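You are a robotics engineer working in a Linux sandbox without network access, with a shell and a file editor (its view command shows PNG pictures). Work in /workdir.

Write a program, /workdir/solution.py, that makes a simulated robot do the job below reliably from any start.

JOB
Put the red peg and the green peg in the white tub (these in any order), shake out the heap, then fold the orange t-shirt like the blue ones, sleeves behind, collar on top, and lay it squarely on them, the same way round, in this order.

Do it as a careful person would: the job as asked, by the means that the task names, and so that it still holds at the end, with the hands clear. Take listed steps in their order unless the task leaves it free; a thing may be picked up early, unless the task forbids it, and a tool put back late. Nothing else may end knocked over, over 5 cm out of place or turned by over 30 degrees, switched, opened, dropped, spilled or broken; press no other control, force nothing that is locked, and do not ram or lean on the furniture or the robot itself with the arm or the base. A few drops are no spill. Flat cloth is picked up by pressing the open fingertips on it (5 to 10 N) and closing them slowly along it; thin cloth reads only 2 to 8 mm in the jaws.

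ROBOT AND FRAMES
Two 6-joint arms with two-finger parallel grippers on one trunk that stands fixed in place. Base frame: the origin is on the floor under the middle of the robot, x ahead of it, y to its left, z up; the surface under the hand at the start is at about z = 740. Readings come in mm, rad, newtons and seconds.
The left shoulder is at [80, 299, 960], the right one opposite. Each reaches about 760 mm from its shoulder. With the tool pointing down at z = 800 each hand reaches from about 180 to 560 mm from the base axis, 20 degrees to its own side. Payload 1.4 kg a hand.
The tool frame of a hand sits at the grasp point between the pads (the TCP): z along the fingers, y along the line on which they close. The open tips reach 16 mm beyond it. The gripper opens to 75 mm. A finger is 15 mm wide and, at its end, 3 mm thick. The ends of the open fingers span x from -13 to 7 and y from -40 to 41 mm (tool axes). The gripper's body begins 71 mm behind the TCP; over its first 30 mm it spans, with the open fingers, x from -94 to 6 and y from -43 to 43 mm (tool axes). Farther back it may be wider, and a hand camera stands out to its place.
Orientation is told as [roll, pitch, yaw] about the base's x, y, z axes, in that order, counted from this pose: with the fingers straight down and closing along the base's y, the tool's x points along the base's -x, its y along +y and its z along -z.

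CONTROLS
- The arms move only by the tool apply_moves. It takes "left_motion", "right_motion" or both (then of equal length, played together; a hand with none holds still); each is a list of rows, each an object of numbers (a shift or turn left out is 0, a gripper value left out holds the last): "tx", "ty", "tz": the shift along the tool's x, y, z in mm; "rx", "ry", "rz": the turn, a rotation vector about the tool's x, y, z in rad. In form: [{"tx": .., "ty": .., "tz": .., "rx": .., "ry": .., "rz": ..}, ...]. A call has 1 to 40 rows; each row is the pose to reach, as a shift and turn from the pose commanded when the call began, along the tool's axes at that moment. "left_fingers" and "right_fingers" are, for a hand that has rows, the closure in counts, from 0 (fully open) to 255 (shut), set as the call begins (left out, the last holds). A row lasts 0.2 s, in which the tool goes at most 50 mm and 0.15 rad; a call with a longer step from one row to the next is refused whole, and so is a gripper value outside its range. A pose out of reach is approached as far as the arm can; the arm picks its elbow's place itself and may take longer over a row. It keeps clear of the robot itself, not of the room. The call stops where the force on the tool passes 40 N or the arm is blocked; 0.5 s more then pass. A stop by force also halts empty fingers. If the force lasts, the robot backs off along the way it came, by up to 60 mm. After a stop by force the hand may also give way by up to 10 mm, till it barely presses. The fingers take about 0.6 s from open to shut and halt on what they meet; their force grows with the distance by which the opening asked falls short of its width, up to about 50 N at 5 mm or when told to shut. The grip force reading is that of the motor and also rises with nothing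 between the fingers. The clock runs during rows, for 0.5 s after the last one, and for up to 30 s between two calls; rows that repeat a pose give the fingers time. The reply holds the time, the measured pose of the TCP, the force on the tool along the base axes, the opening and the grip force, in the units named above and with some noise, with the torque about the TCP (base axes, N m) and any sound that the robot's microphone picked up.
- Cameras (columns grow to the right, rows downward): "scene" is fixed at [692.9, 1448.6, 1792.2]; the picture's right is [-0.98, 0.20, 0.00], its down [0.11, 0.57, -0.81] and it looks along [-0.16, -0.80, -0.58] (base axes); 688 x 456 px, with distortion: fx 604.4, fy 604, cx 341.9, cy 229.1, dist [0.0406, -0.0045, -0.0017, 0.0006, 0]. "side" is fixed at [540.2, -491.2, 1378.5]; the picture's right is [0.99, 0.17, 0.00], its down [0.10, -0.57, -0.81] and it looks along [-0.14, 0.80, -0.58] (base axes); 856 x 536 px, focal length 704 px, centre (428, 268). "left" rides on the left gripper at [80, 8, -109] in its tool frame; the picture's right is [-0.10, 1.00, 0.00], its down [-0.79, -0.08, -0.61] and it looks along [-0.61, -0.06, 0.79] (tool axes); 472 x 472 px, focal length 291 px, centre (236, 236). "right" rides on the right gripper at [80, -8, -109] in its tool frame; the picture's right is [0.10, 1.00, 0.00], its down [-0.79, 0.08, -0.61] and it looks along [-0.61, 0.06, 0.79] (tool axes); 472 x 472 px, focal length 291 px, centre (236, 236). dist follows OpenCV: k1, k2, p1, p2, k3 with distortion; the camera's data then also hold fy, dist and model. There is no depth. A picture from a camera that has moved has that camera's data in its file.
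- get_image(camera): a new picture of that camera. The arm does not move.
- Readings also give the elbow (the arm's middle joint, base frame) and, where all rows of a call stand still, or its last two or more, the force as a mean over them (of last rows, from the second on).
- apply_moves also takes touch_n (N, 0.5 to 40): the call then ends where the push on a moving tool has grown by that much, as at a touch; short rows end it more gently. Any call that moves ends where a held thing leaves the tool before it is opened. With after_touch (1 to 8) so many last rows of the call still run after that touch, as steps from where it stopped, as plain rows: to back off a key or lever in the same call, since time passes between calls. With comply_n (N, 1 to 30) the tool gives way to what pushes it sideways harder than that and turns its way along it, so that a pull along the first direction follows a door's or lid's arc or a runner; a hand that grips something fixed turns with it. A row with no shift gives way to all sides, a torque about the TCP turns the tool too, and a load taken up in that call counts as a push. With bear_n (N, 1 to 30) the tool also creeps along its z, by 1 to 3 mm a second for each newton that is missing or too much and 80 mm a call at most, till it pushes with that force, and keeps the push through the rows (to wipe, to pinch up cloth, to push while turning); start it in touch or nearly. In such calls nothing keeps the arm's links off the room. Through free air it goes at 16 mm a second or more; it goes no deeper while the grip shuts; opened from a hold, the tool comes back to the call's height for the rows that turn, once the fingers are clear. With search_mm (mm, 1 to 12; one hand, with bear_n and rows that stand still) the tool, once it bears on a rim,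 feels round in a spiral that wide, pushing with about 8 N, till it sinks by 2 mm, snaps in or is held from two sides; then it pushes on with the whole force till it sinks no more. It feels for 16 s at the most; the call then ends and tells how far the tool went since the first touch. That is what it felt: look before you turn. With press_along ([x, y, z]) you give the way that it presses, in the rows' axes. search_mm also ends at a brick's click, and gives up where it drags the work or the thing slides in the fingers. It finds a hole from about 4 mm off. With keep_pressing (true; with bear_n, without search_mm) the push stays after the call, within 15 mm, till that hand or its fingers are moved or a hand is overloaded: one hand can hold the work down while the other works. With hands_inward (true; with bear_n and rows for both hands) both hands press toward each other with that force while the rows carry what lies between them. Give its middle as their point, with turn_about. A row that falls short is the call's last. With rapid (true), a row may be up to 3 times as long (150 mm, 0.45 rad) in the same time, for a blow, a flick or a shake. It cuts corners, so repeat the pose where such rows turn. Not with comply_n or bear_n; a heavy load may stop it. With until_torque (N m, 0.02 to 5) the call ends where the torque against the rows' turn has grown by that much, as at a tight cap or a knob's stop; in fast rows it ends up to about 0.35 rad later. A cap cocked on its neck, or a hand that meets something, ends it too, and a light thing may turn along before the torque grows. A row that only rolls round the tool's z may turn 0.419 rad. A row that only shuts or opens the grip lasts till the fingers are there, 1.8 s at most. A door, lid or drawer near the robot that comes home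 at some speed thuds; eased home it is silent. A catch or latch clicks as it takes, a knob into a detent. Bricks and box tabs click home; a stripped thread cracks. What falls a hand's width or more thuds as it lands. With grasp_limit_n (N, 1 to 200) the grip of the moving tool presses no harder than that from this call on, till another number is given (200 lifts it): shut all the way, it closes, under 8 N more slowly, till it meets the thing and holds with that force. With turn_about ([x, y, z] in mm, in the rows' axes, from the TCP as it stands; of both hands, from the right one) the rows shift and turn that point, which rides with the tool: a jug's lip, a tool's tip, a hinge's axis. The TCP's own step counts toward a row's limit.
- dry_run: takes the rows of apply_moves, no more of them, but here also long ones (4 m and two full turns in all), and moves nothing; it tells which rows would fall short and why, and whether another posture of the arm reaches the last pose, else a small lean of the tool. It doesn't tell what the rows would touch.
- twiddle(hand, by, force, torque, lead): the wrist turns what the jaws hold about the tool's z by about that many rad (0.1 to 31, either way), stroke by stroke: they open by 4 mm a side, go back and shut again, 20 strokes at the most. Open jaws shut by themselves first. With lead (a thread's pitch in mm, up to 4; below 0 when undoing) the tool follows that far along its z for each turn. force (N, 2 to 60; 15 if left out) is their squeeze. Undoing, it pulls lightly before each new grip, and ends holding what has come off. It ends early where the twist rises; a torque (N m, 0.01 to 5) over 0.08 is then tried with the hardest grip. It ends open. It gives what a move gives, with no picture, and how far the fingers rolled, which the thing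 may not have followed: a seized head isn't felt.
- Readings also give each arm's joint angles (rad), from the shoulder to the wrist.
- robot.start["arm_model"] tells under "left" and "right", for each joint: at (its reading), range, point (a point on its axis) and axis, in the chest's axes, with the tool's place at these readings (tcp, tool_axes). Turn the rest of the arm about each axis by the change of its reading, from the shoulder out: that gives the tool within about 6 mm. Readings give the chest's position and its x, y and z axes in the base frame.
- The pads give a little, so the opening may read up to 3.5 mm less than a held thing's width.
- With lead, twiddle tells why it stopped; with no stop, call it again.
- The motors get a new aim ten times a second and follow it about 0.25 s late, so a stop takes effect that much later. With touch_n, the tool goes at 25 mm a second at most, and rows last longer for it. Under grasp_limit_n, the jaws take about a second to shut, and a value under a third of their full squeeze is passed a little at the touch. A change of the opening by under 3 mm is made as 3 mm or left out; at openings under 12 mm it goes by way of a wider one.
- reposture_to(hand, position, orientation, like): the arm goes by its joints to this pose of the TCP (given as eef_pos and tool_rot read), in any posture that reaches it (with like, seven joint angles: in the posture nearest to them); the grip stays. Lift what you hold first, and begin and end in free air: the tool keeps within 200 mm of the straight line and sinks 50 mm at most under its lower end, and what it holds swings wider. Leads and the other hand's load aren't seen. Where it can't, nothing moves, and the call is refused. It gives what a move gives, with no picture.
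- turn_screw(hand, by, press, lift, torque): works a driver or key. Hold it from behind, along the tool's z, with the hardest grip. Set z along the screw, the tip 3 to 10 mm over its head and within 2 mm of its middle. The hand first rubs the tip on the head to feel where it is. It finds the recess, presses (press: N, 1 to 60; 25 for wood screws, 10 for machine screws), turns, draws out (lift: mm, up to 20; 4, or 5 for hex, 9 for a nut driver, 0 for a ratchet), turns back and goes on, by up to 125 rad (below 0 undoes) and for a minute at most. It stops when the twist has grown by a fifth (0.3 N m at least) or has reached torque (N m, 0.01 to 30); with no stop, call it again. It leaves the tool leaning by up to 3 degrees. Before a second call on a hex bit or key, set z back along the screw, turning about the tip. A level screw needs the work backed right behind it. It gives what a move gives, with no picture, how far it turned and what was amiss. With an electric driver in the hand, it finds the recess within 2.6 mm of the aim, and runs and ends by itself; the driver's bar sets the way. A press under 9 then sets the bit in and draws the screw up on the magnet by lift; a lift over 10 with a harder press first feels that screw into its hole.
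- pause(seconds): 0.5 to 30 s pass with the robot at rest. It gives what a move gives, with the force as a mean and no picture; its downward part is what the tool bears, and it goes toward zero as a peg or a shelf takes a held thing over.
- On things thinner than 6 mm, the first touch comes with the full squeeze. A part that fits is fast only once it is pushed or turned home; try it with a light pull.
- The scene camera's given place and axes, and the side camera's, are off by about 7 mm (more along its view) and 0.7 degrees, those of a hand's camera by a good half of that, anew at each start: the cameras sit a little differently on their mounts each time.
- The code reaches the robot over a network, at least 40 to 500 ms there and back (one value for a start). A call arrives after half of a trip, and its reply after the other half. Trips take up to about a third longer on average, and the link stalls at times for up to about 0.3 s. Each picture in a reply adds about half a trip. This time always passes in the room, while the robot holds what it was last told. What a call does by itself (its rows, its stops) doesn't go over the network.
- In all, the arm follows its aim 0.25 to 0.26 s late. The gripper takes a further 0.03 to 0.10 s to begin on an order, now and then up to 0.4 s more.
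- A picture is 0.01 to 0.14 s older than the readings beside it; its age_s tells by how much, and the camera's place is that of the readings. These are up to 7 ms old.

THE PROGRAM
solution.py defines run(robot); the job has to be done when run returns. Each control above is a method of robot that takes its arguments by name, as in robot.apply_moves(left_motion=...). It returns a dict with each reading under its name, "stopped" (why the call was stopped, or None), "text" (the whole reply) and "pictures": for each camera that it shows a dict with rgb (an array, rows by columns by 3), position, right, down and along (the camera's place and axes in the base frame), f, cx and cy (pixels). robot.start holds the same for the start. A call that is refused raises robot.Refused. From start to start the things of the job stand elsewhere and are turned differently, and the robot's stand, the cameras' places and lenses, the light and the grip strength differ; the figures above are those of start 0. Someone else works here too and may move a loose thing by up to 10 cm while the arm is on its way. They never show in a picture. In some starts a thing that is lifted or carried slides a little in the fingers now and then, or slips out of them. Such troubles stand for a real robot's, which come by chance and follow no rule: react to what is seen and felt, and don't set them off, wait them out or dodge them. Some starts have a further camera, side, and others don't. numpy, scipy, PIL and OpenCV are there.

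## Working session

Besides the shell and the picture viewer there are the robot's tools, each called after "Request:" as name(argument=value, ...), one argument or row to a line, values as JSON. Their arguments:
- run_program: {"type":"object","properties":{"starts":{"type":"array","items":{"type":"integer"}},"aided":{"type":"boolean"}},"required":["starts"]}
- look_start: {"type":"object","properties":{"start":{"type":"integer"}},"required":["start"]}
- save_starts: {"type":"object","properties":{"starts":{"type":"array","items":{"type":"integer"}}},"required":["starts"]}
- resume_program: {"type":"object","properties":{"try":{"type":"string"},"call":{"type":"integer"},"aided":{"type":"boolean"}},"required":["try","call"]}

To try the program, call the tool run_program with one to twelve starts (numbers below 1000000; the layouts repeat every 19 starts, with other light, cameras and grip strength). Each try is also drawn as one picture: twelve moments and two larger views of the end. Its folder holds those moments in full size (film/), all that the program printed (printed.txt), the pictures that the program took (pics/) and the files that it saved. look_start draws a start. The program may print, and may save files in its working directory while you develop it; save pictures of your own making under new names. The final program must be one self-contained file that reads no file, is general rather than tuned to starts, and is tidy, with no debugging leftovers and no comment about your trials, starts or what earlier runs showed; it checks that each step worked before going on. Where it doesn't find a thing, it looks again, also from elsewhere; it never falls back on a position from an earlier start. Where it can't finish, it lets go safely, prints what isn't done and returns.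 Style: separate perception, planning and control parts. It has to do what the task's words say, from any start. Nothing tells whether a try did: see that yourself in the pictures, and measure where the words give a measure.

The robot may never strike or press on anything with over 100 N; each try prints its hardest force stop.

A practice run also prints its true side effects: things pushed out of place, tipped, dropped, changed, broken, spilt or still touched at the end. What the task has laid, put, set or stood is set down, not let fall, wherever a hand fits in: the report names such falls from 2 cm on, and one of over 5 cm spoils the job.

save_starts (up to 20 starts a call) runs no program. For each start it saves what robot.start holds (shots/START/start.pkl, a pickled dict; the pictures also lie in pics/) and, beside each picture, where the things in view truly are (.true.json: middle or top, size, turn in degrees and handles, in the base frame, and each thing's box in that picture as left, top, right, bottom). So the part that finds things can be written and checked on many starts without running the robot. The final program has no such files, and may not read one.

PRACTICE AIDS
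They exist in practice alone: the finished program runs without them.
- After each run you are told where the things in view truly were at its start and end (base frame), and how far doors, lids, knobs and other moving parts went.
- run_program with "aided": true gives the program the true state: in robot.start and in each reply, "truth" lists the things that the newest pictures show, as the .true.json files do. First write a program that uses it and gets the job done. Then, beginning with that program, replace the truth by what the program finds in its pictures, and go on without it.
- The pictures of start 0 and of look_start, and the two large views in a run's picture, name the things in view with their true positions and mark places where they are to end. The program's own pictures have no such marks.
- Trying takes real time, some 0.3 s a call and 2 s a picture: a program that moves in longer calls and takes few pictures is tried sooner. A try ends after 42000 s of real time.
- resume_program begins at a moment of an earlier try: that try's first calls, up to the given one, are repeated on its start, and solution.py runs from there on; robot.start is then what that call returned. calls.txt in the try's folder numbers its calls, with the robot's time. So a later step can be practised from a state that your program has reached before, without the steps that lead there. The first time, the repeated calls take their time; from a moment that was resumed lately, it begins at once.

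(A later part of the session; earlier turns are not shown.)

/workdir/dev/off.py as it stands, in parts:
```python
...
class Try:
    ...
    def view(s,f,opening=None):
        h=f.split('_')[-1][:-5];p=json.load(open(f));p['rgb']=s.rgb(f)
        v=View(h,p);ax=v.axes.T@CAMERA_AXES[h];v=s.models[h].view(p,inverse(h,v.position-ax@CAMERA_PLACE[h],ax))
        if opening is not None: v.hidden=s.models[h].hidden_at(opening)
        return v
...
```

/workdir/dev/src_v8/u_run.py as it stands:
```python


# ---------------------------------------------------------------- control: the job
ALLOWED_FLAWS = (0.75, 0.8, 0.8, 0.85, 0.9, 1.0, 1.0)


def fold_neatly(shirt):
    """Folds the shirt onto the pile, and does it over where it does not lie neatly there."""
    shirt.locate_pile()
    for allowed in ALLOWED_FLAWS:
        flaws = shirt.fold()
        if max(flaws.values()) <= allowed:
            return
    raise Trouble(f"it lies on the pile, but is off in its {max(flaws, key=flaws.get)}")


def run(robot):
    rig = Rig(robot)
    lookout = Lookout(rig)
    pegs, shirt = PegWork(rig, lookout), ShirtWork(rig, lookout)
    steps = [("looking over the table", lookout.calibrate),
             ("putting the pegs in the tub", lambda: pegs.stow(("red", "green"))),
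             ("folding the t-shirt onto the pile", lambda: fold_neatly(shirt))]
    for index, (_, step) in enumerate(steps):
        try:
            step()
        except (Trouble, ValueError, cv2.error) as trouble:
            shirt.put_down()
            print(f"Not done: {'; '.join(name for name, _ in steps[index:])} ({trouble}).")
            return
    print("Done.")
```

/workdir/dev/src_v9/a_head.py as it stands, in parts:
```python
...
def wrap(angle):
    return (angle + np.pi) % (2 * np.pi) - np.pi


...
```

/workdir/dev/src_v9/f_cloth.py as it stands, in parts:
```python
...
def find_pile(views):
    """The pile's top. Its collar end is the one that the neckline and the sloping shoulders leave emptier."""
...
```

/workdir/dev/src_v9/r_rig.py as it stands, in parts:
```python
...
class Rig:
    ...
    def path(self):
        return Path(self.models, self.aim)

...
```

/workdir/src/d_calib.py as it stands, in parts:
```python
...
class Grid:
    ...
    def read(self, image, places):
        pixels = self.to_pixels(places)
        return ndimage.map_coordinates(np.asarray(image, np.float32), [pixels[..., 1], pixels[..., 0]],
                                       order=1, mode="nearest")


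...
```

```bash
cd /workdir && cat src/t_shirt.py src/u_run.py; for s in 1061 1020 1001; do echo == $s; cat runs/053_start$s/printed.txt; done
```

```text
# ---------------------------------------------------------------- control: the t-shirt
TAUT = 3.5


class ClothHands:
    """Pinches cloth up and lets it go."""

    HOVER, CREEP_FROM, CREEP = 75.0, 20.0, 55.0
    EMPTY = 1.0

    def __init__(self, rig):
        self.rig = rig

    def pinch(self, steps, opening=PINCH_OPENING, newtons=6.0):
        """Pinches in the first of the postures."""
        rig = self.rig
        rig.settle()
        down = part_of(steps, 0, 1)
        near = all(np.linalg.norm(rig.aimed_tip(hand) - rig.models[hand].pose(q)[0]) < 40 for hand, q in down.items())
        path = rig.path().wait(2) if near else rig.path().travel(rig.backed_off(down, self.HOVER))
        path.through(rig.backed_off(down, self.CREEP_FROM), 150, ease=False).through(down, self.CREEP, ease=False)
        rig.play(path.press(down, newtons / 2, 1).press(down, newtons, 1), dict.fromkeys(down, opening))
        path = rig.path().press(down, newtons + 0.5, 4).through(rig.backed_off(down, 15), GENTLE)
        rig.play(path, dict.fromkeys(down, 0))
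        self.check_hold(down)

    def pinch_all_layers(self, steps):
        """Pinches with both hands, and harder again where the jaws read too thin for the layers underneath."""
        thin = HANDS
        for opening, newtons in ((56, 8.5), (58, 11), (62, 13)):
            self.pinch({hand: steps[hand] for hand in thin}, opening, newtons)
            widths = {hand: self.rig.width(hand) for hand in HANDS}
            thin = [hand for hand in HANDS if widths[hand] < max(3.9, 0.66 * min(widths[OTHER[hand]], 8))]
            if not thin:
                break

    def pat(self, hand, goals):
        """Presses the open fingertips on the cloth at each goal in reach, which flattens it and sets its folds."""
        rig = self.rig
        path = rig.path()
        for q in rig.plan({hand: [goal for goal in goals if rig.reaches(hand, goal)] or goals})[hand]:
            down = {hand: q[None]}
            up = rig.backed_off(down, 64)
            path.travel(up).through(down, GENTLE, ease=False).wait(1).through(up, STEADY)
        rig.play(path.travel({hand: [OVERVIEW]}), {hand: FULL_OPENING})
        rig.settle()

    def holds(self, hand):
        return self.EMPTY < self.rig.width(hand) < 32

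    def check_hold(self, hands):
        if not all(self.holds(hand) for hand in hands):
            raise Trouble("the cloth is not between the fingers")

    def release(self, hands, shift=(0, 0), opening=PINCH_OPENING):
        """Opens the fingers, takes them up and away, and returns to where the cameras see the table."""
        rig = self.rig
        path = rig.path().wait(2).through(rig.shifted({hand: vec(*shift, 12) for hand in hands}), GENTLE, ease=False)
        path.through(rig.backed_off({hand: path.rows[hand][-1:] for hand in hands}, 60), STEADY, ease=False)
        rig.play(path.travel({hand: [OVERVIEW] for hand in hands}), dict.fromkeys(hands, opening))
        rig.settle(hands)

    def let_go(self, hands):
        """Releases wherever the hands have come to stand, going on from there after each stop."""
        rig = self.rig
        for some in (hands, *([hand] for hand in hands), hands):
            busy = [hand for hand in some if self.holds(hand) or np.abs(rig.aim[hand] - OVERVIEW).max() > 0.05]
            with contextlib.suppress(Trouble):
                if busy:
                    rig.grip(dict.fromkeys(busy, PINCH_OPENING))
                    self.release(busy)

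    def spanned(self, steps):
        """The postures, set as much farther apart or closer together as the taut cloth has let the hands go."""
        rig = self.rig
        span, aimed = (np.linalg.norm(tip("left") - tip("right")) for tip in (rig.tip, rig.aimed_tip))
        tips = {hand: rig.models[hand].pose(q)[0] for hand, q in steps.items()}
        stretch = (tips["left"] - tips["right"]) * (span / aimed - 1) / 2
        return {hand: rig.path().bent(hand, q, tips[hand] + SIDE[hand] * stretch) for hand, q in steps.items()}

    @staticmethod
    def shake(path, steps):
        """Goes up through the first two postures, then jerks between the second and the third."""
        path.through(part_of(steps, 0, 2), 380).pull(TAUT * (len(steps) == 2))
        for index in (2, 1, 2, 1):
            path.through(part_of(steps, index, index + 1), 2000, ease=False)
        return path


class ShirtWork:
    """Opens the heap out, folds it, and lays it on the pile. Each step is chosen by how the shirt is seen to lie."""

    INSETS = PINCH_INSET + 13.0 * np.arange(5)
    MOST_STEPS, MOST_MISSES, MOST_LAYS = 130, 6, 11

    def __init__(self, rig, lookout):
        self.rig, self.lookout = rig, lookout
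        self.hands, self.shapes = ClothHands(rig), FoldedShapes()
        self.pile, self.lane = None, 0.0
        self.strip_heading, self.misses = None, 0
        self.steps_left, self.lays_left, self.guesses_left = self.MOST_STEPS, 0, 0

    def locate_pile(self):
        """Finds the pile, and the lane beside it in which the shirt is spread."""
        self.pile, _ = self.lookout.search(find_pile, "blue pile", "right", 500, self.pile and self.pile.middle)
        self.rig.things["pile"] = (self.pile.middle, 155)
        self.lane = np.clip(self.pile.corners()[:, 1].max() + 255, -40, 50)

    def survey(self):
        """The shirt as it lies, seen from further places where the usual ones do not show all of it."""
        views, cloth = self.lookout.overview(OPEN), None
        further = [("right", self.pile.middle), ("left", vec(480, 330)), ("right", vec(600, -150)),
                   ("right", vec(330, -380))]
        while True:
            with contextlib.suppress(Trouble):
                cloth = Cloth(views, z=TABLE_Z + (5 if self.strip_heading is None else 11))
            if cloth and (cloth.outline_seen > 0.9 or not further):
                return cloth
            if not further:
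                raise Trouble("the orange t-shirt was not found")
            views.append(self.lookout.look_at(*further.pop(0), 450))

    def fold(self):
        """Works on the shirt until it lies on the pile. Returns its flaws there."""
        self.strip_heading, self.lays_left = None, 0
        while self.steps_left:
            self.steps_left -= 1
            try:
                stacked = self.advance(self.survey())
                self.misses = 0
                if stacked:
                    return self.inspect()
            except Trouble as mishap:
                print(f"Setback with the t-shirt: {mishap}.")
                self.put_down()
                self.misses += 1
                if self.misses > self.MOST_MISSES:
                    raise
        raise Trouble("the t-shirt did not come to lie flat")

    def advance(self, cloth):
        """Does the next step. Returns whether that was the last one."""
        heading, self.strip_heading = self.strip_heading, None
        strip = heading is not None and self.misses < 3 and neat_strip(cloth, heading)
        if strip:
            self.strip_heading = heading
            self.hands.pat("left" if np.sin(heading) > 0 else "right", crease_goals(strip))
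            self.stack(strip)
            self.hands.pat("right", smoothing_goals(self.pile))
            return True
        layout = self.shapes.fit(cloth)
        frame = self.misses < 2 and open_frame(cloth, layout)
        if frame:
            self.strip_heading, self.lays_left = self.tuck_sides(cloth, frame), self.MOST_LAYS
            with contextlib.suppress(Trouble):
                self.locate_pile()
        elif self.is_opening(cloth, layout) and self.lay_again(cloth, layout):
            self.lays_left, self.guesses_left = self.lays_left - 1, 2 if layout.is_known else self.guesses_left - 1
        else:
            self.shake_out(cloth)
            self.lays_left, self.guesses_left = self.MOST_LAYS, 2
        return False

    def is_opening(self, cloth, layout):
        """Whether laying the shirt once more promises more than shaking it out anew."""
        return self.lays_left > 0 and cloth.area > 42e3 and (layout.is_known or self.guesses_left > 0)

    def in_turn(self, choices):
        """The choices, beginning with a later one after each miss."""
        first = self.misses % max(len(choices), 1)
        return choices[first:] + choices[:first]

    def reachable(self, hand, tip, least):
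        """A pinch as near to a corner as the hand can get."""
        goals = [pinch_goal(tip, inset) for inset in self.INSETS if inset >= least]
        return next((goal for goal in goals if self.rig.try_plan({hand: [goal]})[0]), goals[-1])

    def shake_out(self, cloth):
        """One hand lifts the shirt by a corner and shakes it; the other then takes what hung lowest."""
        rig = self.rig
        for goal in self.in_turn(first_holds(cloth, self.pile)):
            steps, _ = min((rig.try_plan({hand: [goal]}) for hand in HANDS), key=lambda planned: planned[1])
            if steps:
                break
        else:
            raise Trouble("the t-shirt is out of reach")
        self.hands.pinch(steps)
        (holder,) = steps
        steps = rig.plan({holder: trail_goals(holder, goal.point[:2], self.lane)})
        path = self.hands.shake(rig.path(), steps)
        rig.play(path.through(part_of(steps, 3, 4), 330).through(part_of(steps, 4), 330))
        self.hands.check_hold([holder])
        taker, held = OTHER[holder], rig.tip(holder)[:2]
        tip = Cloth([rig.look(taker)]).farthest_from(held + (0, 150 * SIDE[holder]))
        if self.pile.outside(tip.middle) < 25:
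            raise Trouble("the t-shirt's end lies against the pile")
        self.hands.pinch(rig.plan({taker: [pinch_goal(tip, PINCH_INSET - 4)]}))
        grips = {hand: Grip(Spot(rig.tip(hand)[:2], rig.jaw(hand)), None) for hand in HANDS}
        spread = Spread(grips, self.lane)
        self.lay(rig.plan({hand: spread.lifting(hand) + spread.laying(hand) for hand in HANDS}, holding=True))

    def lay_again(self, cloth, layout):
        """Takes the shirt by better holds and lays it anew. Returns whether any were in reach."""
        choices = self.in_turn(grip_choices(cloth, layout, self.pile)[:6])
        for grips, inset in itertools.product(choices, self.INSETS[min(self.misses, 1):4]):
            spread = Spread(grips, self.lane)
            steps, _ = self.rig.try_plan({hand: [self.reachable(hand, grips[hand].tip, inset)]
                                          + spread.lifting(hand) + spread.laying(hand) for hand in HANDS})
            if steps:
                self.hands.pinch(steps)
                self.lay(part_of(steps, 1))
                return True
        return False

    def lay(self, steps):
        rig = self.rig
        rig.play(self.hands.shake(rig.path(), steps))
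        self.hands.check_hold(HANDS)
        steps = self.hands.spanned(part_of(steps, 3))
        path = rig.path().pull(TAUT).through(part_of(steps, 0, 1), 350).through(part_of(steps, 1), 330)
        rig.play(path.pull(TAUT).wait(1).pull(0))
        self.hands.release(HANDS, (-12, 0))

    def tuck_sides(self, cloth, frame):
        """Folds both sides behind. Returns the heading of the collar, which then points slantwise away."""
        rig = self.rig
        for strip in strip_frames(near_side(frame), self.pile):
            steps, _ = rig.try_plan(tuck_goals(cloth, frame, strip))
            if steps and rig.try_plan(middle_goals(Frame(strip.place((0, 18)), strip.angle), 60))[0]:
                break
        else:
            raise Trouble("the fold line is out of reach")
        self.hands.pinch(steps, opening=40)
        rig.play(rig.path().through(part_of(steps, 1, 2), 200).pull(TAUT))
        self.hands.check_hold(HANDS)
        steps = self.hands.spanned(part_of(steps, 2))
        path = rig.path().pull(TAUT).through(part_of(steps, 0, 2), 150).wait(1).pull(TAUT)
        rig.play(path.through(part_of(steps, 2), 130).pull(TAUT / 2).wait(1).pull(0))
        self.hands.release(HANDS, 12 * near_side(frame) * strip.axes[:, 0], 24)
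        return strip.collar_heading

    def stack(self, strip):
        rig = self.rig
        line = Frame(strip.place((0, UPPER_HALF - strip.size[1] / 2)), strip.angle)
        for half in strip.size[0] / 2 - vec(26, 22, 18, 14):
            if rig.try_plan(middle_goals(line, half))[0]:
                break
        else:
            raise Trouble("the hands have no room side by side")
        for ease in range(0, 70, 4):
            carry = Carry(line, half, self.pile, ease)
            steps = all(rig.reaches("left", goal) for goal in carry.goals["left"]) and rig.try_plan(carry.goals)[0]
            if steps:
                break
        else:
            raise Trouble("the pile is out of reach")
        self.hands.pinch_all_layers(steps)
        rig.play(rig.path().through(part_of(steps, 1, 2), 130))
        rig.play(rig.path().through(part_of(steps, 2, 4), 150))
        self.hands.check_hold(HANDS)
        path = rig.path().wait(3)
        for index, rows in ((4, 2), (5, 1), (6, 1)):
            path.through(part_of(steps, index, index + 1), GENTLE, ease=False, rows=rows * (carry.swing > 0))
        rig.play(path.through(part_of(steps, 7), GENTLE))
        self.hands.release(HANDS, -12 * toward(self.pile.collar_heading), 28)

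    def inspect(self):
        hump = packet_top(self.lookout.look_across("left", self.pile.middle, PILE_Z + 48), self.pile) - PILE_Z - 30
        shut, view = self.lookout.look_down("right", self.pile.place((0, -15)))
        flaws = packet_flaws(Cloth([shut, view], z=PILE_Z + 11), self.pile)
        blue = view.on_level(pixels_of(shrink(view.colours().blue & ~view.hidden, 3)), PILE_Z)[:, :2]
        beside = self.pile.outside(blue)
        return {**flaws, "hump": hump / 20, "place": ((beside > 25) & (beside < 120)).sum() / 600}

    def put_down(self):
        """After a mishap, one hand takes what it still holds to the middle of the table, and both let go."""
        rig = self.rig
        lifting = [hand for hand in HANDS if self.hands.holds(hand) and rig.tip(hand)[2] > TABLE_Z + 55]
        with contextlib.suppress(Trouble):
            rig.settle()
            for hand in lifting[-1:]:
                self.hands.let_go([OTHER[hand]])
                steps = rig.plan({hand: put_down_goals(hand, self.lane)})
                path = rig.path().through(rig.shifted({hand: max(TABLE_Z + 300 - rig.tip(hand)[2], 0) * UP}), STEADY)
                rig.play(path.travel(steps, STEADY).through(part_of(steps, 1), STEADY))
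        self.hands.let_go(HANDS)


# ---------------------------------------------------------------- control: the job
ALLOWED_FLAWS = (0.78, 0.8, 0.82, 0.85, 0.9, 0.95, 1.0, 1.0, 1.0)
STEPS_FOR_A_FOLD = 40


def fold_neatly(shirt):
    """Folds the shirt onto the pile, and does it over unless it lies there neatly, at first with a margin to spare."""
    shirt.locate_pile()
    for allowed in ALLOWED_FLAWS:
        flaws = shirt.fold()
        last = shirt.steps_left < STEPS_FOR_A_FOLD
        if max(flaws.values()) <= (1.0 if last else allowed):
            return
        print(f"The folded t-shirt is off in its {max(flaws, key=flaws.get)}.")
        if last:
            break
    raise Trouble("it lies on the pile, but not neatly")


def run(robot):
    rig = Rig(robot)
    lookout = Lookout(rig)
    pegs, shirt = PegWork(rig, lookout), ShirtWork(rig, lookout)
    steps = [("looking over the table", lookout.calibrate),
             ("putting the pegs in the tub", lambda: pegs.stow(("red", "green"))),
             ("folding the t-shirt onto the pile", lambda: fold_neatly(shirt))]
    for index, (_, step) in enumerate(steps):
        try:
            step()
        except (Trouble, ValueError, cv2.error) as trouble:
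            shirt.put_down()
            print(f"Not done: {'; '.join(name for name, _ in steps[index:])} ({trouble}).")
            return
    print("Done.")
== 1061
The folded t-shirt is off in its size.
The folded t-shirt is off in its size.
Setback with the t-shirt: the pile is out of reach.
Setback with the t-shirt: the pile is out of reach.
Setback with the t-shirt: the pile is out of reach.
Setback with the t-shirt: stopped in row 9 (left hand): the held thing left the tool; the commanded pose is now the measured one.
The folded t-shirt is off in its edges.
The folded t-shirt is off in its size.
Setback with the t-shirt: the pile is out of reach.
Setback with the t-shirt: the pile is out of reach.
Setback with the t-shirt: the pile is out of reach.
Done.
== 1020
Setback with the t-shirt: stopped in row 5 (left hand): the held thing left the tool; the commanded pose is now the measured one.
Setback with the t-shirt: the cloth is not between the fingers.
Setback with the t-shirt: the cloth is not between the fingers.
The folded t-shirt is off in its size.
The folded t-shirt is off in its middle.
The folded t-shirt is off in its middle.
Setback with the t-shirt: the fold line is out of reach.
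Setback with the t-shirt: the fold line is out of reach.
The folded t-shirt is off in its corners.
The folded t-shirt is off in its size.
The folded t-shirt is off in its size.
Done.
== 1001
The folded t-shirt is off in its middle.
The folded t-shirt is off in its middle.
Setback with the t-shirt: stopped in row 11 (right hand): the held thing left the tool; the commanded pose is now the measured one.
Setback with the t-shirt: stopped in row 12 (left hand): the held thing left the tool; the commanded pose is now the measured one.
The folded t-shirt is off in its corners.
Done.
```

```bash
cd /workdir && time python3 dev/v21.py 053 all; nproc; free -g | head -2
```

```text
001 pile [ 482. -402.] 18 | sides    3   13 collar    4 fold   15 | e0.59 s0.76 o0.37 c0.99 m1.79 f0.90 h0.63
001 pile [ 483. -401.] 18 | sides   10   13 collar   -4 fold   18 | e0.71 s0.92 o0.74 c1.08 m1.29 f0.38 h0.62
001 pile [ 483. -401.] 18 | sides    6    8 collar   10 fold    8 | e0.40 s0.71 o0.93 c1.08 m0.57 f0.40 h0.56
001 pile [ 483. -401.] 18 | sides   18   -5 collar    6 fold    3 | e0.73 s0.53 o0.52 c0.77 m0.36 f0.43 h0.47 *
020 pile [ 466. -399.] 14 | sides   17   13 collar    6 fold   -3 | e0.69 s1.20 o0.36 c0.64 m0.00 f0.39 h0.36
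020 pile [ 466. -406.] 4 | sides   -1    9 collar  -10 fold   -2 | e0.39 s0.48 o0.27 c0.75 m1.00 f0.41 h0.58
020 pile [ 466. -407.] 3 | sides    8    6 collar   -7 fold   -6 | e0.30 s0.54 o0.43 c0.84 m0.86 f0.40 h0.46
020 pile [ 464. -409.] 7 | sides    0    6 collar   -5 fold   -5 | e0.22 s0.40 o0.47 c0.87 m0.07 f0.41 h0.43
020 pile [ 463. -410.] 7 | sides    6   -6 collar  -15 fold   -7 | e0.62 s0.91 o0.26 c0.59 m0.64 f0.41 h0.69
020 pile [ 464. -410.] 7 | sides   -3   -7 collar  -18 fold   -7 | e0.70 s0.97 o0.26 c0.77 m0.93 f0.38 h0.60
020 pile [ 463. -410.] 7 | sides  -10    5 collar  -19 fold   -5 | e0.75 s0.93 o0.27 c0.58 m0.79 f0.49 h0.77 *
031 pile [ 488. -383.] 30 | sides   -1   13 collar    2 fold    3 | e0.54 s0.49 o0.29 c0.84 m0.00 f0.39 h0.60
031 pile [ 488. -384.] 30 | sides   27   -9 collar    4 fold    0 | e1.09 s0.73 o0.54 c0.83 m2.00 f0.43 h0.82
031 pile [ 488. -383.] 30 | sides   -1    3 collar    5 fold    7 | e0.29 s0.47 o0.37 c0.73 m0.57 f0.37 h0.63 *
050 pile [ 487. -385.] 30 | sides   -1   14 collar    6 fold   27 | e1.06 s1.31 o0.82 c1.41 m1.93 f0.91 h0.81
050 pile [ 487. -385.] 30 | sides   -4    4 collar    5 fold    6 | e0.23 s0.43 o0.43 c0.75 m0.43 f0.39 h0.63 *
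055 pile [ 470. -378.] -5 | sides   16   -9 collar    6 fold    1 | e0.65 s0.28 o0.33 c0.75 m0.50 f0.37 h0.25 *
061 pile [ 442. -380.] -11 | sides   -4    2 collar  -15 fold  -21 | e0.86 s1.47 o0.23 c0.41 m0.43 f0.43 h0.17
061 pile [ 443. -378.] -11 | sides    2  -19 collar  -12 fold  -17 | e0.76 s1.12 o0.20 c0.56 m0.07 f0.37 h0.25
061 pile [ 434. -380.] -12 | sides   26   -5 collar   -2 fold   -9 | e1.03 s0.85 o0.75 c0.89 m0.29 f0.39 h0.27
061 pile [ 440. -380.] -12 | sides    3  -13 collar  -12 fold  -11 | e0.52 s0.90 o0.48 c0.92 m0.79 f0.37 h0.44
061 pile [ 434. -379.] -12 | sides    8  -10 collar   -2 fold  -11 | e0.46 s0.55 o0.42 c0.92 m0.50 f0.39 h0.51 *
072 pile [ 480. -373.] 10 | sides   22    9 collar    0 fold   22 | e0.89 s1.24 o0.66 c1.15 m0.64 f0.36 h0.45
072 pile [ 481. -373.] 9 | sides   13    2 collar    3 fold   -9 | e0.54 s0.63 o0.33 c0.80 m0.07 f0.37 h0.49 *
082 pile [ 460. -354.] -22 | sides    5    5 collar    4 fold   -7 | e0.29 s0.41 o0.57 c0.83 m0.07 f0.40 h0.31
082 pile [ 461. -355.] -22 | sides    3   -1 collar    6 fold   -1 | e0.24 s0.20 o0.46 c0.63 m1.29 f0.36 h0.44
082 pile [ 461. -355.] -22 | sides    0   -9 collar    9 fold   -7 | e0.36 s0.35 o0.29 c0.70 m0.36 f0.37 h0.47 *
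102 pile [ 511. -384.] 27 | sides   14  -14 collar    2 fold   -0 | e0.56 s0.08 o0.41 c0.54 m0.57 f0.39 h0.56 *
141 pile [ 499. -396.] -23 | sides   -9   14 collar    4 fold   -0 | e0.58 s0.21 o0.46 c0.68 m0.57 f0.37 h0.30 *
159 pile [ 511. -385.] 27 | sides    8   -7 collar    4 fold    2 | e0.32 s0.24 o0.45 c0.65 m0.07 f0.38 h0.24 *
187 pile [ 466. -370.] -6 | sides    7  -13 collar   10 fold   -7 | e0.52 s0.25 o0.25 c0.87 m0.00 f0.37 h0.34
187 pile [ 465. -371.] -6 | sides   16   -3 collar    6 fold   -2 | e0.66 s0.53 o0.25 c0.60 m0.36 f0.35 h0.39 *
2
               total        used        free      shared  buff/cache   available
Mem:               3           0           2           0           1           3
real	0m57.863s
user	1m44.553s
sys	0m2.936s
```

View /workdir/view/a.png

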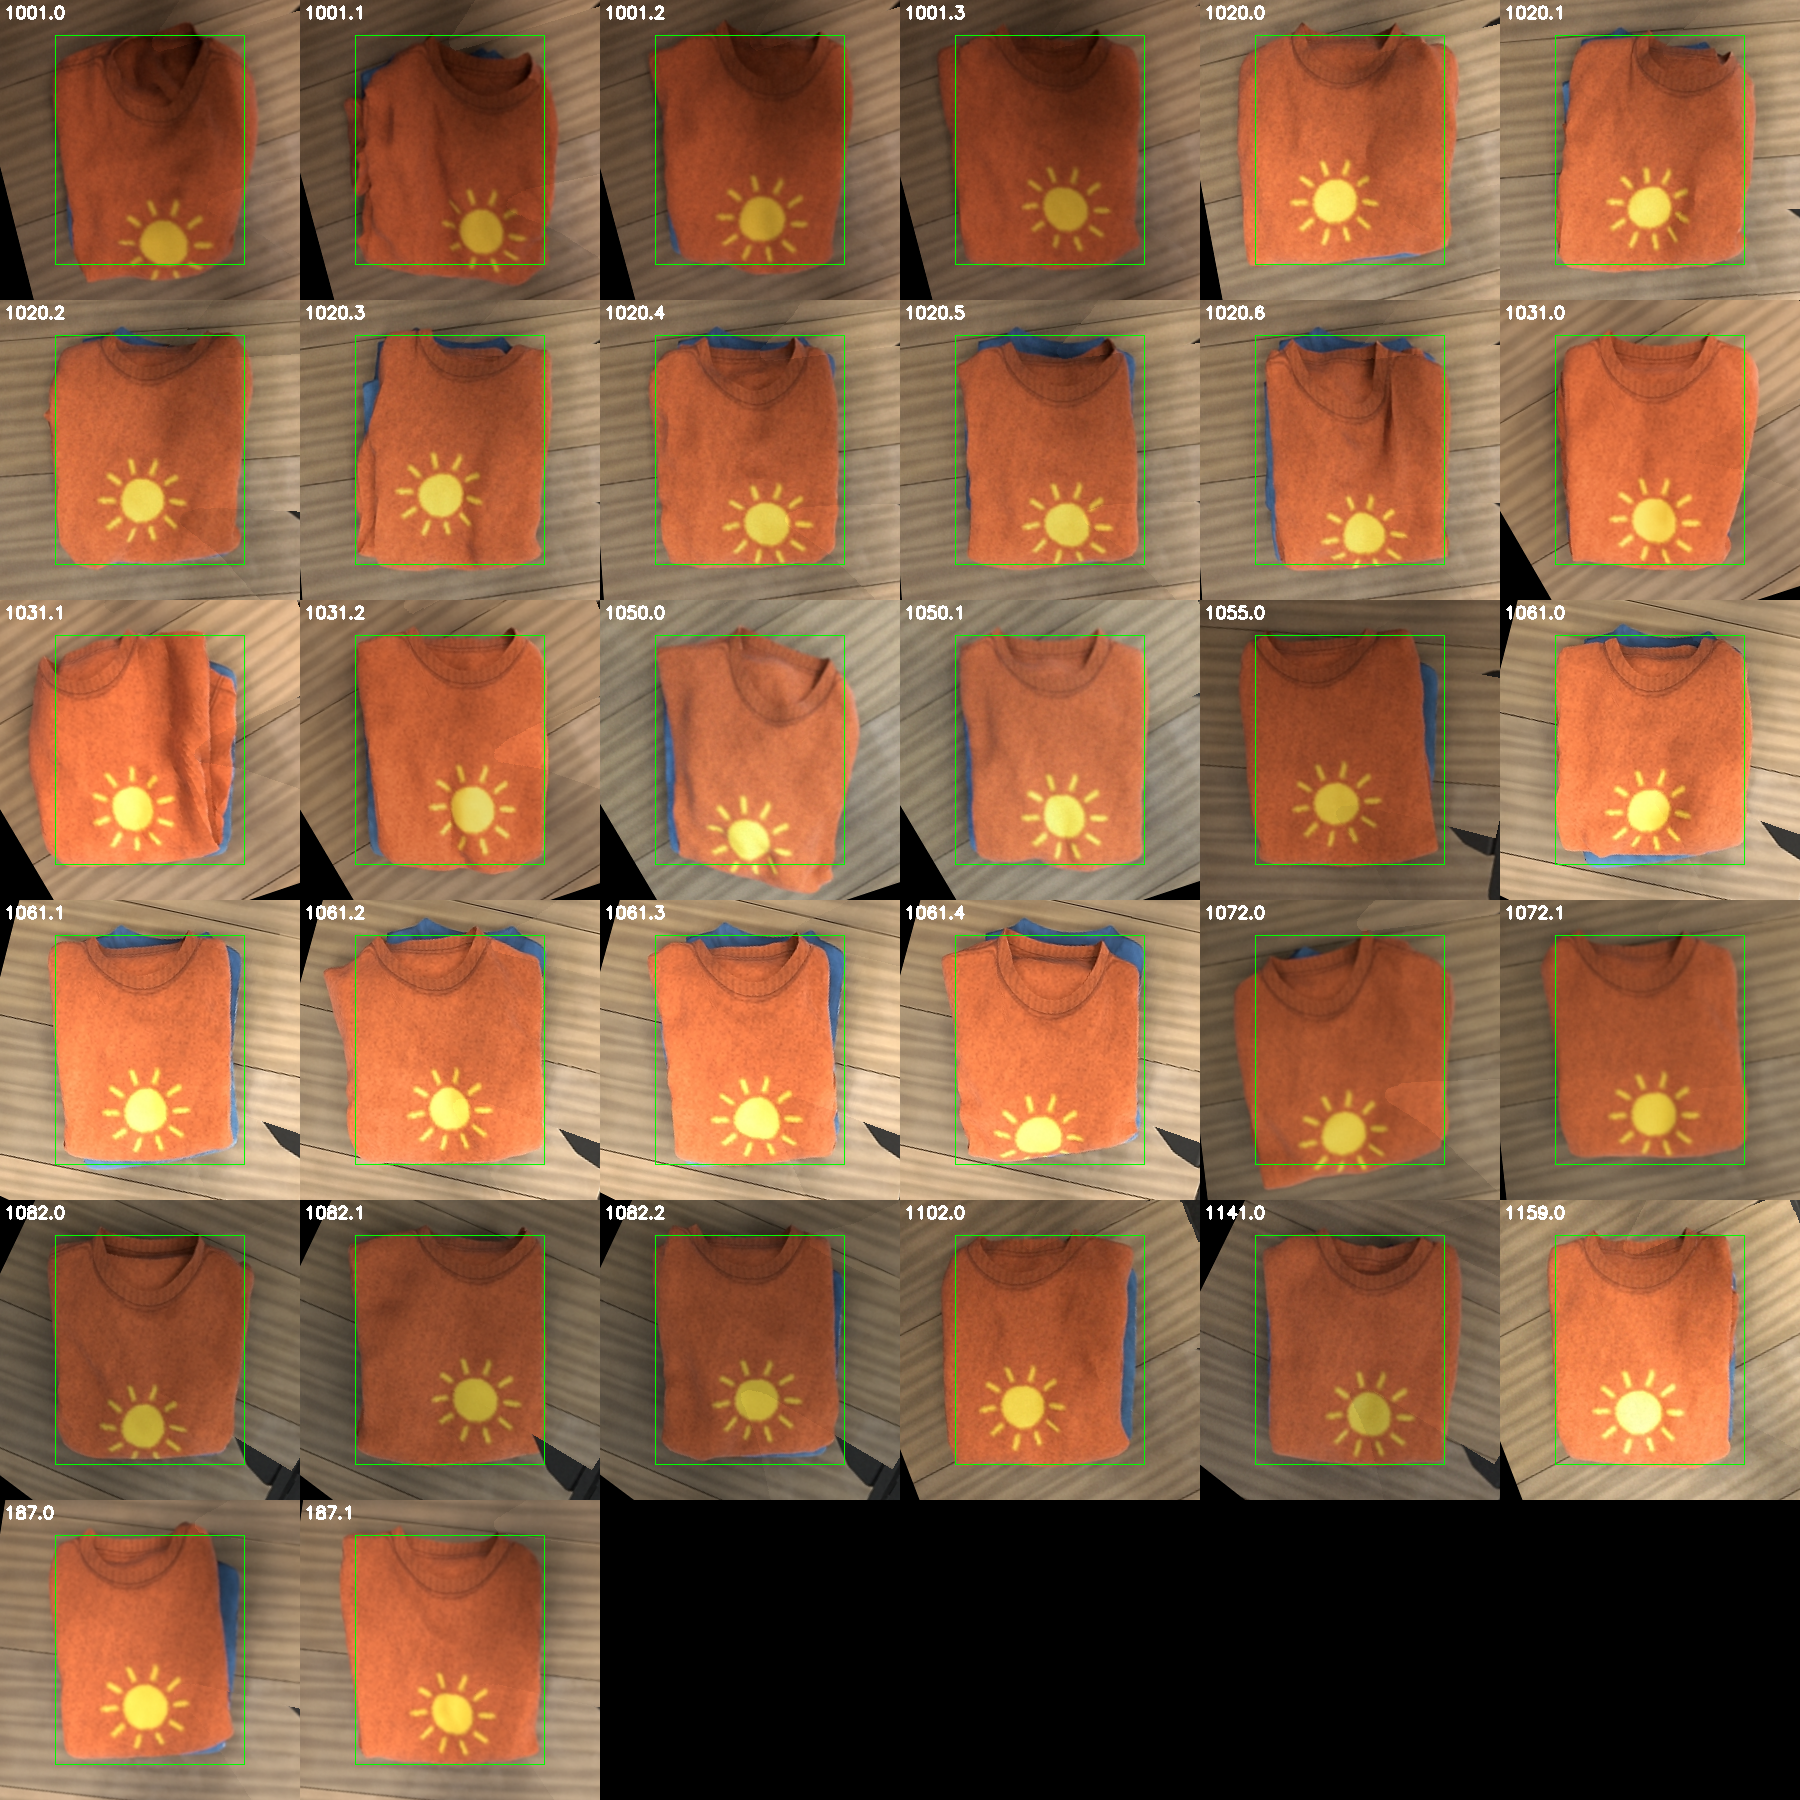

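```bash
cd /workdir && cat > dev/t91.py <<'E'
exec(open('/workdir/dev/off.py').read())
for name in sys.argv[1:]:
    t=Try(name,cache=False)
    print(name,'agree',t.agree,{h:(m.offsets.round(3),m.shift.round(1),m.camera_place.round(1),round(m.gain,2),m.cast.round(3)) for h,m in t.models.items()})
    print([os.path.basename(f)[:-5] for f in t.fs[:34]])
    for f in t.fs:
        if 'right' in os.path.basename(f):
            v=t.view(f)
            p=find_pile([v])
            if p: print(os.path.basename(f),v.position.round(),p.middle.round(),np.degrees(wrap(p.collar_heading)).round(),p.size.round())
E
python3 dev/t91.py 053_start1061 > /tmp/a.txt & python3 dev/t91.py 053_start1020 > /tmp/b.txt; wait; head -50 /tmp/a.txt; head -60 /tmp/b.txt
```

```text
053_start1061 agree 0.9934512115258677 {'left': (array([-0.006,  0.001, -0.   ,  0.013, -0.043, -0.091]), array([ 4.2,  1.7, -0.5]), array([  78.9,    8. , -112.2]), 1.0, array([-0.042, -0.016])), 'right': (array([-0.007,  0.002, -0.   ,  0.024, -0.012, -0.008]), array([ 5.4,  0.7, -1.4]), array([  78.1,   -6.9, -110.7]), 1.0, array([0.016, 0.024]))}
['000_left', '000_right', '004_left', '005_right', '008_left', '009_right', '011_left', '012_right', '014_left', '015_right', '018_left', '019_right', '021_left', '022_right', '024_left', '025_right', '028_left', '030_left', '036_left', '042_left', '045_left', '052_left', '058_left', '061_right', '063_left', '064_right', '070_left', '080_left', '081_right', '091_left', '092_right', '094_right', '097_left', '099_right']
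061_right.json [ 209. -323. 1165.] [ 465. -370.] -6.0 [188. 229.]
094_right.json [ 233. -330. 1124.] [ 465. -370.] -7.0 [188. 228.]
101_right.json [ 104. -312. 1124.] [ 456. -370.] -6.0 [186. 232.]
114_right.json [ 233. -329. 1124.] [ 465. -370.] -6.0 [188. 228.]
120_right.json [ 106. -312. 1125.] [ 456. -369.] -6.0 [186. 233.]
148_right.json [ 207. -325. 1164.] [ 442. -380.] -12.0 [198. 251.]
210_right.json [ 186. -326. 1167.] [ 441. -381.] -13.0 [197. 250.]
248_right.json [ 160. -320. 1165.] [ 437. -381.] -14.0 [196. 244.]
250_right.json [ 210. -324. 1165.] [ 443. -378.] -12.0 [198. 252.]
294_right.json [ 214. -331. 1123.] [ 440. -381.] -13.0 [197. 250.]
301_right.json [ 104. -310. 1125.] [ 432. -379.] -12.0 [196. 241.]
368_right.json [ 189. -325. 1165.] [ 441. -381.] -12.0 [198. 250.]
373_right.json [ 234. -337. 1150.] [ 443. -381.] -13.0 [197. 253.]
380_right.json [ 103. -313. 1125.] [ 432. -379.] -13.0 [196. 241.]
389_right.json [ 234. -336. 1150.] [ 443. -381.] -12.0 [198. 252.]
395_right.json [ 104. -313. 1124.] [ 433. -380.] -12.0 [195. 241.]
405_right.json [ 234. -335. 1151.] [ 443. -381.] -13.0 [197. 253.]
411_right.json [ 104. -314. 1124.] [ 433. -379.] -12.0 [195. 241.]
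421_right.json [ 235. -336. 1151.] [ 443. -381.] -13.0 [198. 252.]
427_right.json [ 103. -312. 1124.] [ 432. -379.] -13.0 [196. 241.]
455_right.json [ 235. -336. 1151.] [ 443. -381.] -12.0 [198. 252.]
507_right.json [ 105. -309. 1129.] [ 434. -380.] -13.0 [197. 243.]
580_right.json [ 177. -324. 1166.] [ 440. -380.] -13.0 [197. 250.]
671_right.json [ 188. -324. 1166.] [ 440. -381.] -13.0 [197. 250.]
700_right.json [ 235. -336. 1150.] [ 442. -381.] -12.0 [198. 252.]
706_right.json [ 105. -313. 1124.] [ 433. -380.] -13.0 [196. 242.]
780_right.json [ 105. -308. 1129.] [ 434. -379.] -12.0 [196. 242.]
053_start1020 agree 0.9972222222222222 {'left': (array([-0.001,  0.005,  0.001, -0.015,  0.005, -0.018]), array([-2.2,  0.3,  1.1]), array([  81.4,    9.7, -116.7]), 1.0, array([0.062, 0.029])), 'right': (array([-0.002,  0.004, -0.002,  0.109, -0.012,  0.013]), array([24.9,  0.6, -6.2]), array([  78.9,   -7.2, -105.9]), 1.0, array([0.021, 0.009]))}
['000_left', '000_right', '004_left', '005_right', '008_left', '009_right', '011_left', '012_right', '015_left', '016_right', '018_left', '019_right', '022_left', '023_right', '025_left', '026_right', '029_left', '031_left', '038_left', '045_left', '048_left', '054_left', '062_left', '064_right', '067_left', '068_right', '079_left', '080_right', '086_left', '095_left', '096_right', '105_left', '106_right', '116_left']
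064_right.json [ 232. -340. 1161.] [ 483. -402.] 18.0 [186. 229.]
144_right.json [ 232. -340. 1160.] [ 482. -402.] 19.0 [186. 228.]
245_right.json [ 231. -340. 1160.] [ 466. -399.] 14.0 [189. 235.]
330_right.json [ 213. -337. 1158.] [ 466. -406.] 4.0 [190. 247.]
424_right.json [ 215. -340. 1158.] [ 466. -407.] 4.0 [190. 246.]
537_right.json [ 215. -340. 1158.] [ 464. -409.] 8.0 [188. 249.]
630_right.json [ 211. -340. 1161.] [ 464. -409.] 8.0 [188. 249.]
682_right.json [ 211. -340. 1160.] [ 463. -410.] 8.0 [188. 248.]
746_right.json [ 211. -341. 1161.] [ 464. -410.] 8.0 [188. 249.]
826_right.json [ 212. -341. 1161.] [ 463. -410.] 7.0 [188. 248.]
```

```bash
cd /workdir && cat > dev/t92.py <<'E'
import sys,glob,os,cv2,numpy as np
name=sys.argv[1];a,b=int(sys.argv[2]),int(sys.argv[3])
fs=sorted(glob.glob('/workdir/keep/%s/*.png'%name),key=lambda f:int(os.path.basename(f).split('_')[0]))
fs=[f for f in fs if a<=int(os.path.basename(f).split('_')[0])<=b and (len(sys.argv)<5 or sys.argv[4] in os.path.basename(f))]
ims=[]
for f in fs:
    im=cv2.resize(cv2.imread(f),(400,400));cv2.putText(im,os.path.basename(f)[:-4],(4,18),0,.6,(255,255,255),2);ims.append(im)
C=4
while len(ims)%C: ims.append(ims[0]*0)
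cv2.imwrite('/workdir/view/a.png',np.vstack([np.hstack(ims[i:i+C]) for i in range(0,len(ims),C)]))
E
python3 dev/t92.py 053_start1061 110 150; sed -n 112,150p runs/053_start1061/calls.txt | cut -c1-220
```

```text
112 209.3 s apply_moves
113 210.8 s apply_moves
114 211.0 s get_image
115 211.2 s get_image
116 214.9 s apply_moves
117 216.6 s apply_moves
118 218.9 s apply_moves
119 224.8 s apply_moves
120 229.4 s apply_moves
121 232.4 s apply_moves
122 232.6 s get_image
123 235.8 s apply_moves
124 236.0 s get_image
125 236.2 s get_image
126 245.3 s apply_moves
127 249.0 s apply_moves
128 252.8 s apply_moves
129 254.5 s apply_moves
130 256.9 s apply_moves
131 260.0 s apply_moves
132 263.1 s apply_moves
133 266.6 s apply_moves
134 275.4 s apply_moves
135 284.1 s apply_moves
136 287.4 s apply_moves
137 290.2 s apply_moves
138 290.4 s get_image
139 293.0 s apply_moves
140 295.5 s apply_moves
141 295.6 s get_image
142 296.6 s apply_moves
143 296.7 s get_image
144 298.7 s apply_moves
145 300.1 s apply_moves
146 300.2 s get_image
147 300.6 s get_image
148 304.1 s apply_moves
149 304.3 s get_image
150 307.1 s apply_moves
```

View /workdir/view/a.png

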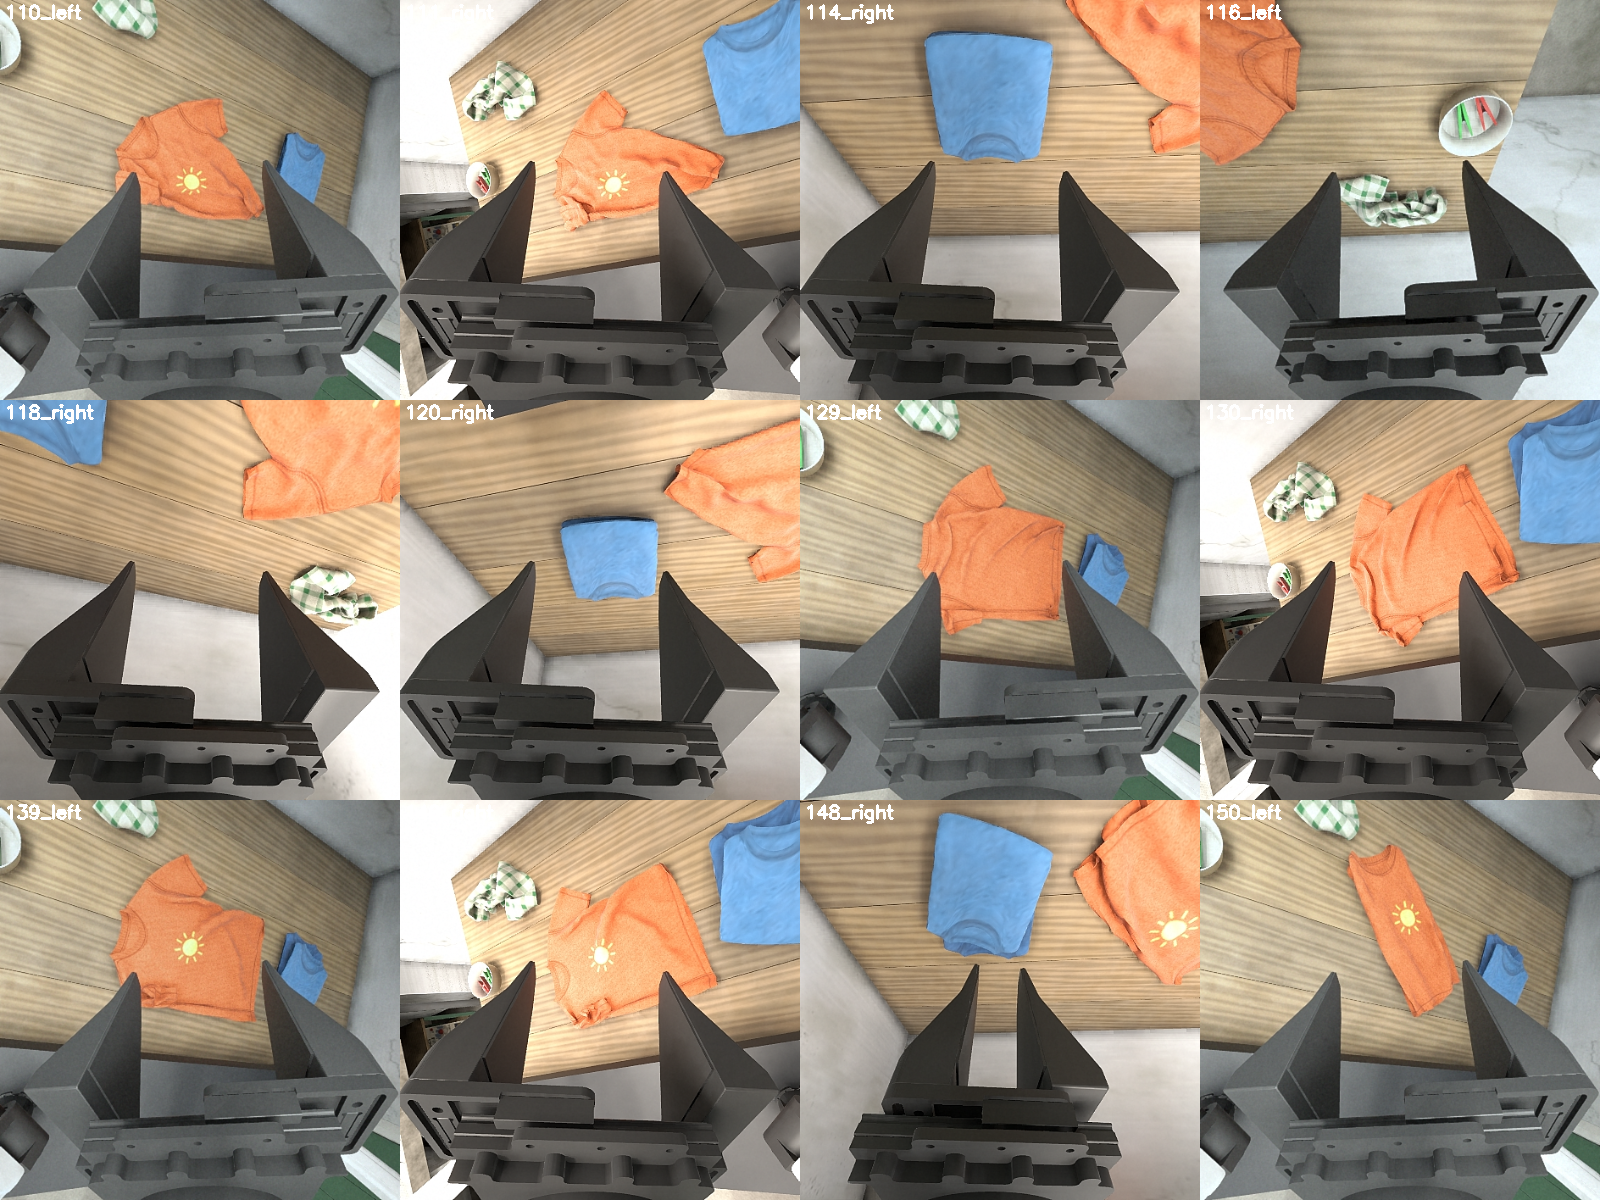

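```bash
cd /workdir && ls dev | tr '\n' ' '; echo; cat dev/spy.py; cat dev/e5.py; cat dev/build.sh; ls shots | head -3; cat shots/1061/pics/*scene*.true.json | head -80
```

```text
ba.py build.sh c0.py c1.py e1.py e10.py e11.py e12.py e13.py e14.py e15.py e16.py e2.py e3.py e4.py e5.py e6.py e7.py e8.py e9.py ed.py fake.py keep.sh kin0.py l.sh last.sh mont.py off.py r.sh res.py rig0.py rod.py solution_043.py solution_044.py spy.py src_two src_v1 src_v2 src_v3 src_v4 src_v5 src_v6 src_v7 src_v8 src_v9 sum.py t1.py t10.py t11.py t12.py t13.py t14.py t15.py t16.py t17.py t18.py t19.py t2.py t20.py t21.py t22.py t23.py t24.py t25.py t26.py t27.py t28.py t29.py t3.py t30.py t31.py t32.py t33.py t34.py t35.py t36.py t37.py t38.py t39.py t4.py t40.py t41.py t42.py t43.py t44.py t45.py t46.py t47.py t48.py t49.py t5.py t50.py t51.py t52.py t53.py t54.py t55.py t56.py t57.py t58.py t59.py t6.py t60.py t61.py t62.py t63.py t64.py t65.py t66.py t67.py t68.py t69.py t7.py t70.py t71.py t72.py t73.py t74.py t75.py t76.py t77.py t78.py t79.py t8.py t80.py t81.py t82.py t83.py t84.py t85.py t86.py t87.py t88.py t89.py t9.py t90.py t91.py t92.py tap.py v1.py v10.py v11.py v12.py v13.py v14.py v15.py v16.py v2.py v20.py v21.py v3.py v4.py v5.py v6.py v7.py v8.py v9.py 


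FILM=False
def fmt(x):
    if isinstance(x,Box): return 'Box(%s %s %d over %.0f fill %.2f)'%(x.origin.round(),x.size.round(),np.degrees(wrap(x.collar_heading)),x.overhang,x.filled)
    if isinstance(x,Layout): return 'Lay(%s %d m%.2f)'%(x.origin.round(),np.degrees(wrap(x.angle)),x.misfit)
    if isinstance(x,Frame): return 'Frame(%s %d)'%(x.origin.round(),np.degrees(wrap(x.angle)))
    if isinstance(x,Cloth): return 'Cloth(%d%s)'%(x.area/100,'' if x.print_place is None else ' sun')
    if isinstance(x,Spot): return 'Spot(%s %d)'%(x.middle.round(),np.degrees(wrap(x.heading)))
    if isinstance(x,Spread): return 'Spread(%d y%d %s)'%(x.span,x.centre,[round(v) for v in x.leads.values()])
    if isinstance(x,(list,tuple)): return '['+' '.join(map(fmt,x))+']'
    if isinstance(x,dict): return '{'+','.join(k[0] for k in x)+'}'
    if isinstance(x,float): return '%.1f'%x
    return str(x)[:30]
def spy(tap):
    def wrapm(cls,name,after=None,quiet=False):
        fn=getattr(cls,name)
        def w(self,*a,**k):
            rig=self.rig
            if not quiet: tap.note(name,*map(fmt,a))
            try: r=fn(self,*a,**k)
            except Trouble as t:
                if not getattr(t,'noted',0): tap.note('TROUBLE',name,t,rig.width('left'),rig.width('right')); t.noted=1
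                raise
            if after: after(self,r,*a)
            return r
        setattr(cls,name,w)
    def tagged(cls,name,tag):
        fn=getattr(cls,name)
        def w(self,*a,**k):
            tap.keep('tag',tag); return fn(self,*a,**k)
        setattr(cls,name,w)
    def pinched(self,r,steps,*a):
        o=[];rig=self.rig
        for h,q in steps.items():
            p,ax=rig.models[h].pose(q[0]); o.append((h[0],p[:2].round().astype(int).tolist(),'jaw',round(np.degrees(heading_of(ax[:,1]))),'w',rig.width(h)))
            tap.keep('pinch',(h,p,ax[:,1],cnt[0]))
        tap.note('  pinched',*o)
    cnt=[0]; sv=ShirtWork.survey
    def survey(self,*a):
        cnt[0]+=1; tap.keep('tag','s%d'%cnt[0]); c=sv(self,*a); tap.keep('tag','x%d'%cnt[0])
        tap.note('S%d'%cnt[0],fmt(c)); return c
    ShirtWork.survey=survey
    for n in ('shake_out','lay_again','lay','tuck_sides','stack','put_down'): wrapm(ShirtWork,n)
    tagged(ShirtWork,'locate_pile','pile'); tagged(ShirtWork,'inspect','end')
    wrapm(ShirtWork,'locate_pile',lambda s,r:tap.note('Box(%s %s %d)'%(s.pile.middle.round(),s.pile.size.round(),np.degrees(wrap(s.pile.collar_heading)))),True)
    def ended(s,r):
        o=['%s%.2f'%(k[0],v) for k,v in r.items() if k!='place' or v>0.1]
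        for t in tap.truth or []:
            if 'orange' in t['name']:
                C=s.pile.local(np.array(t['corners'])[:,:2]);K=s.pile.local(np.array(t['own_corners']+[t['neck']])[:,:2])
                o.append('| u %.0f %.0f f %.0f %.0f top %.0f open %.2f cuffs %.0f hem %.0f neck %.0f'%(C[:,0].max(),C[:,0].min(),-min(C[:,1].min(),K[4,1]),-C[:,1].max(),t['top_z']-782,t['lies_open'],K[2,0]-K[3,0],K[0,0]-K[1,0],K[4,0]))
        tap.note('END',*o)
    wrapm(ShirtWork,'inspect',ended,True)
    wrapm(Lookout,'calibrate',lambda s,r:keep_models(tap,s.rig),True)
    def filmed(name):
        fn=getattr(ShirtWork,name)
        def w(self,*a,**k):
            rig=self.rig
            def play(*a,**k):
                Rig.play(rig,*a,**k); rig.look('side' if 'side' in tap.start['pictures'] or tap.start['clock']>1 else 'scene')
            rig.play=play
            try: return fn(self,*a,**k)
            finally: del rig.play
        setattr(ShirtWork,name,w)
    if FILM: filmed('stack')
    wrapm(ClothHands,'pinch',pinched,True); wrapm(PegWork,'advance',None,True); wrapm(ShirtWork,'survey',None,True)
_run=run
def run(robot):
    tap=Tap(robot); spy(tap)
    try: _run(tap)
    except Exception:
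        tap.note(traceback.format_exc()[-700:]); print('EXC')
#!/bin/sh
cd /workdir; cat src/*.py dev/tap.py "$@" > solution.py; python3 -m py_compile solution.py
0
1
10
{"time_s": 0.0, "things": [{"name": "red peg", "centre": [471.0, 288.0, 748.0], "size": [76.0, 24.0, 16.0], "yaw": -51.0, "tilt": 0, "foot_top_z": [740.0, 756.0], "box": [312, 233, 347, 259]}, {"name": "peg tub", "top": [497.0, 441.0, 744.0], "size": [76.0, 76.0], "yaw": -87.0}, {"name": "green peg", "centre": [549.0, 259.0, 748.0], "size": [76.0, 24.0, 16.0], "yaw": -97.0, "tilt": 0, "foot_top_z": [740.0, 756.0], "box": [364, 228, 381, 264]}, {"name": "orange t-shirt", "centre": [588.0, -9.0, 767.0], "corners": [[520.0, 51.0, 744.0], [480.0, -82.0, 742.0], [645.0, -97.0, 745.0], [669.0, 72.0, 746.0]], "top_z": 830.0, "own_corners": [[572.0, 22.0, 745.0], [567.0, -5.0, 741.0], [499.0, -69.0, 741.0], [684.0, 14.0, 742.0]], "lies_open": 0.22, "neck": [600.0, -54.0, 743.0], "box": [391, 298, 506, 428]}, {"name": "white tub", "centre": [497.0, 441.0, 763.0], "size": [120.0, 117.0, 45.0], "yaw": -87.0, "tilt": 0, "foot_top_z": [740.0, 785.0], "box": [291, 156, 347, 208]}]}
```

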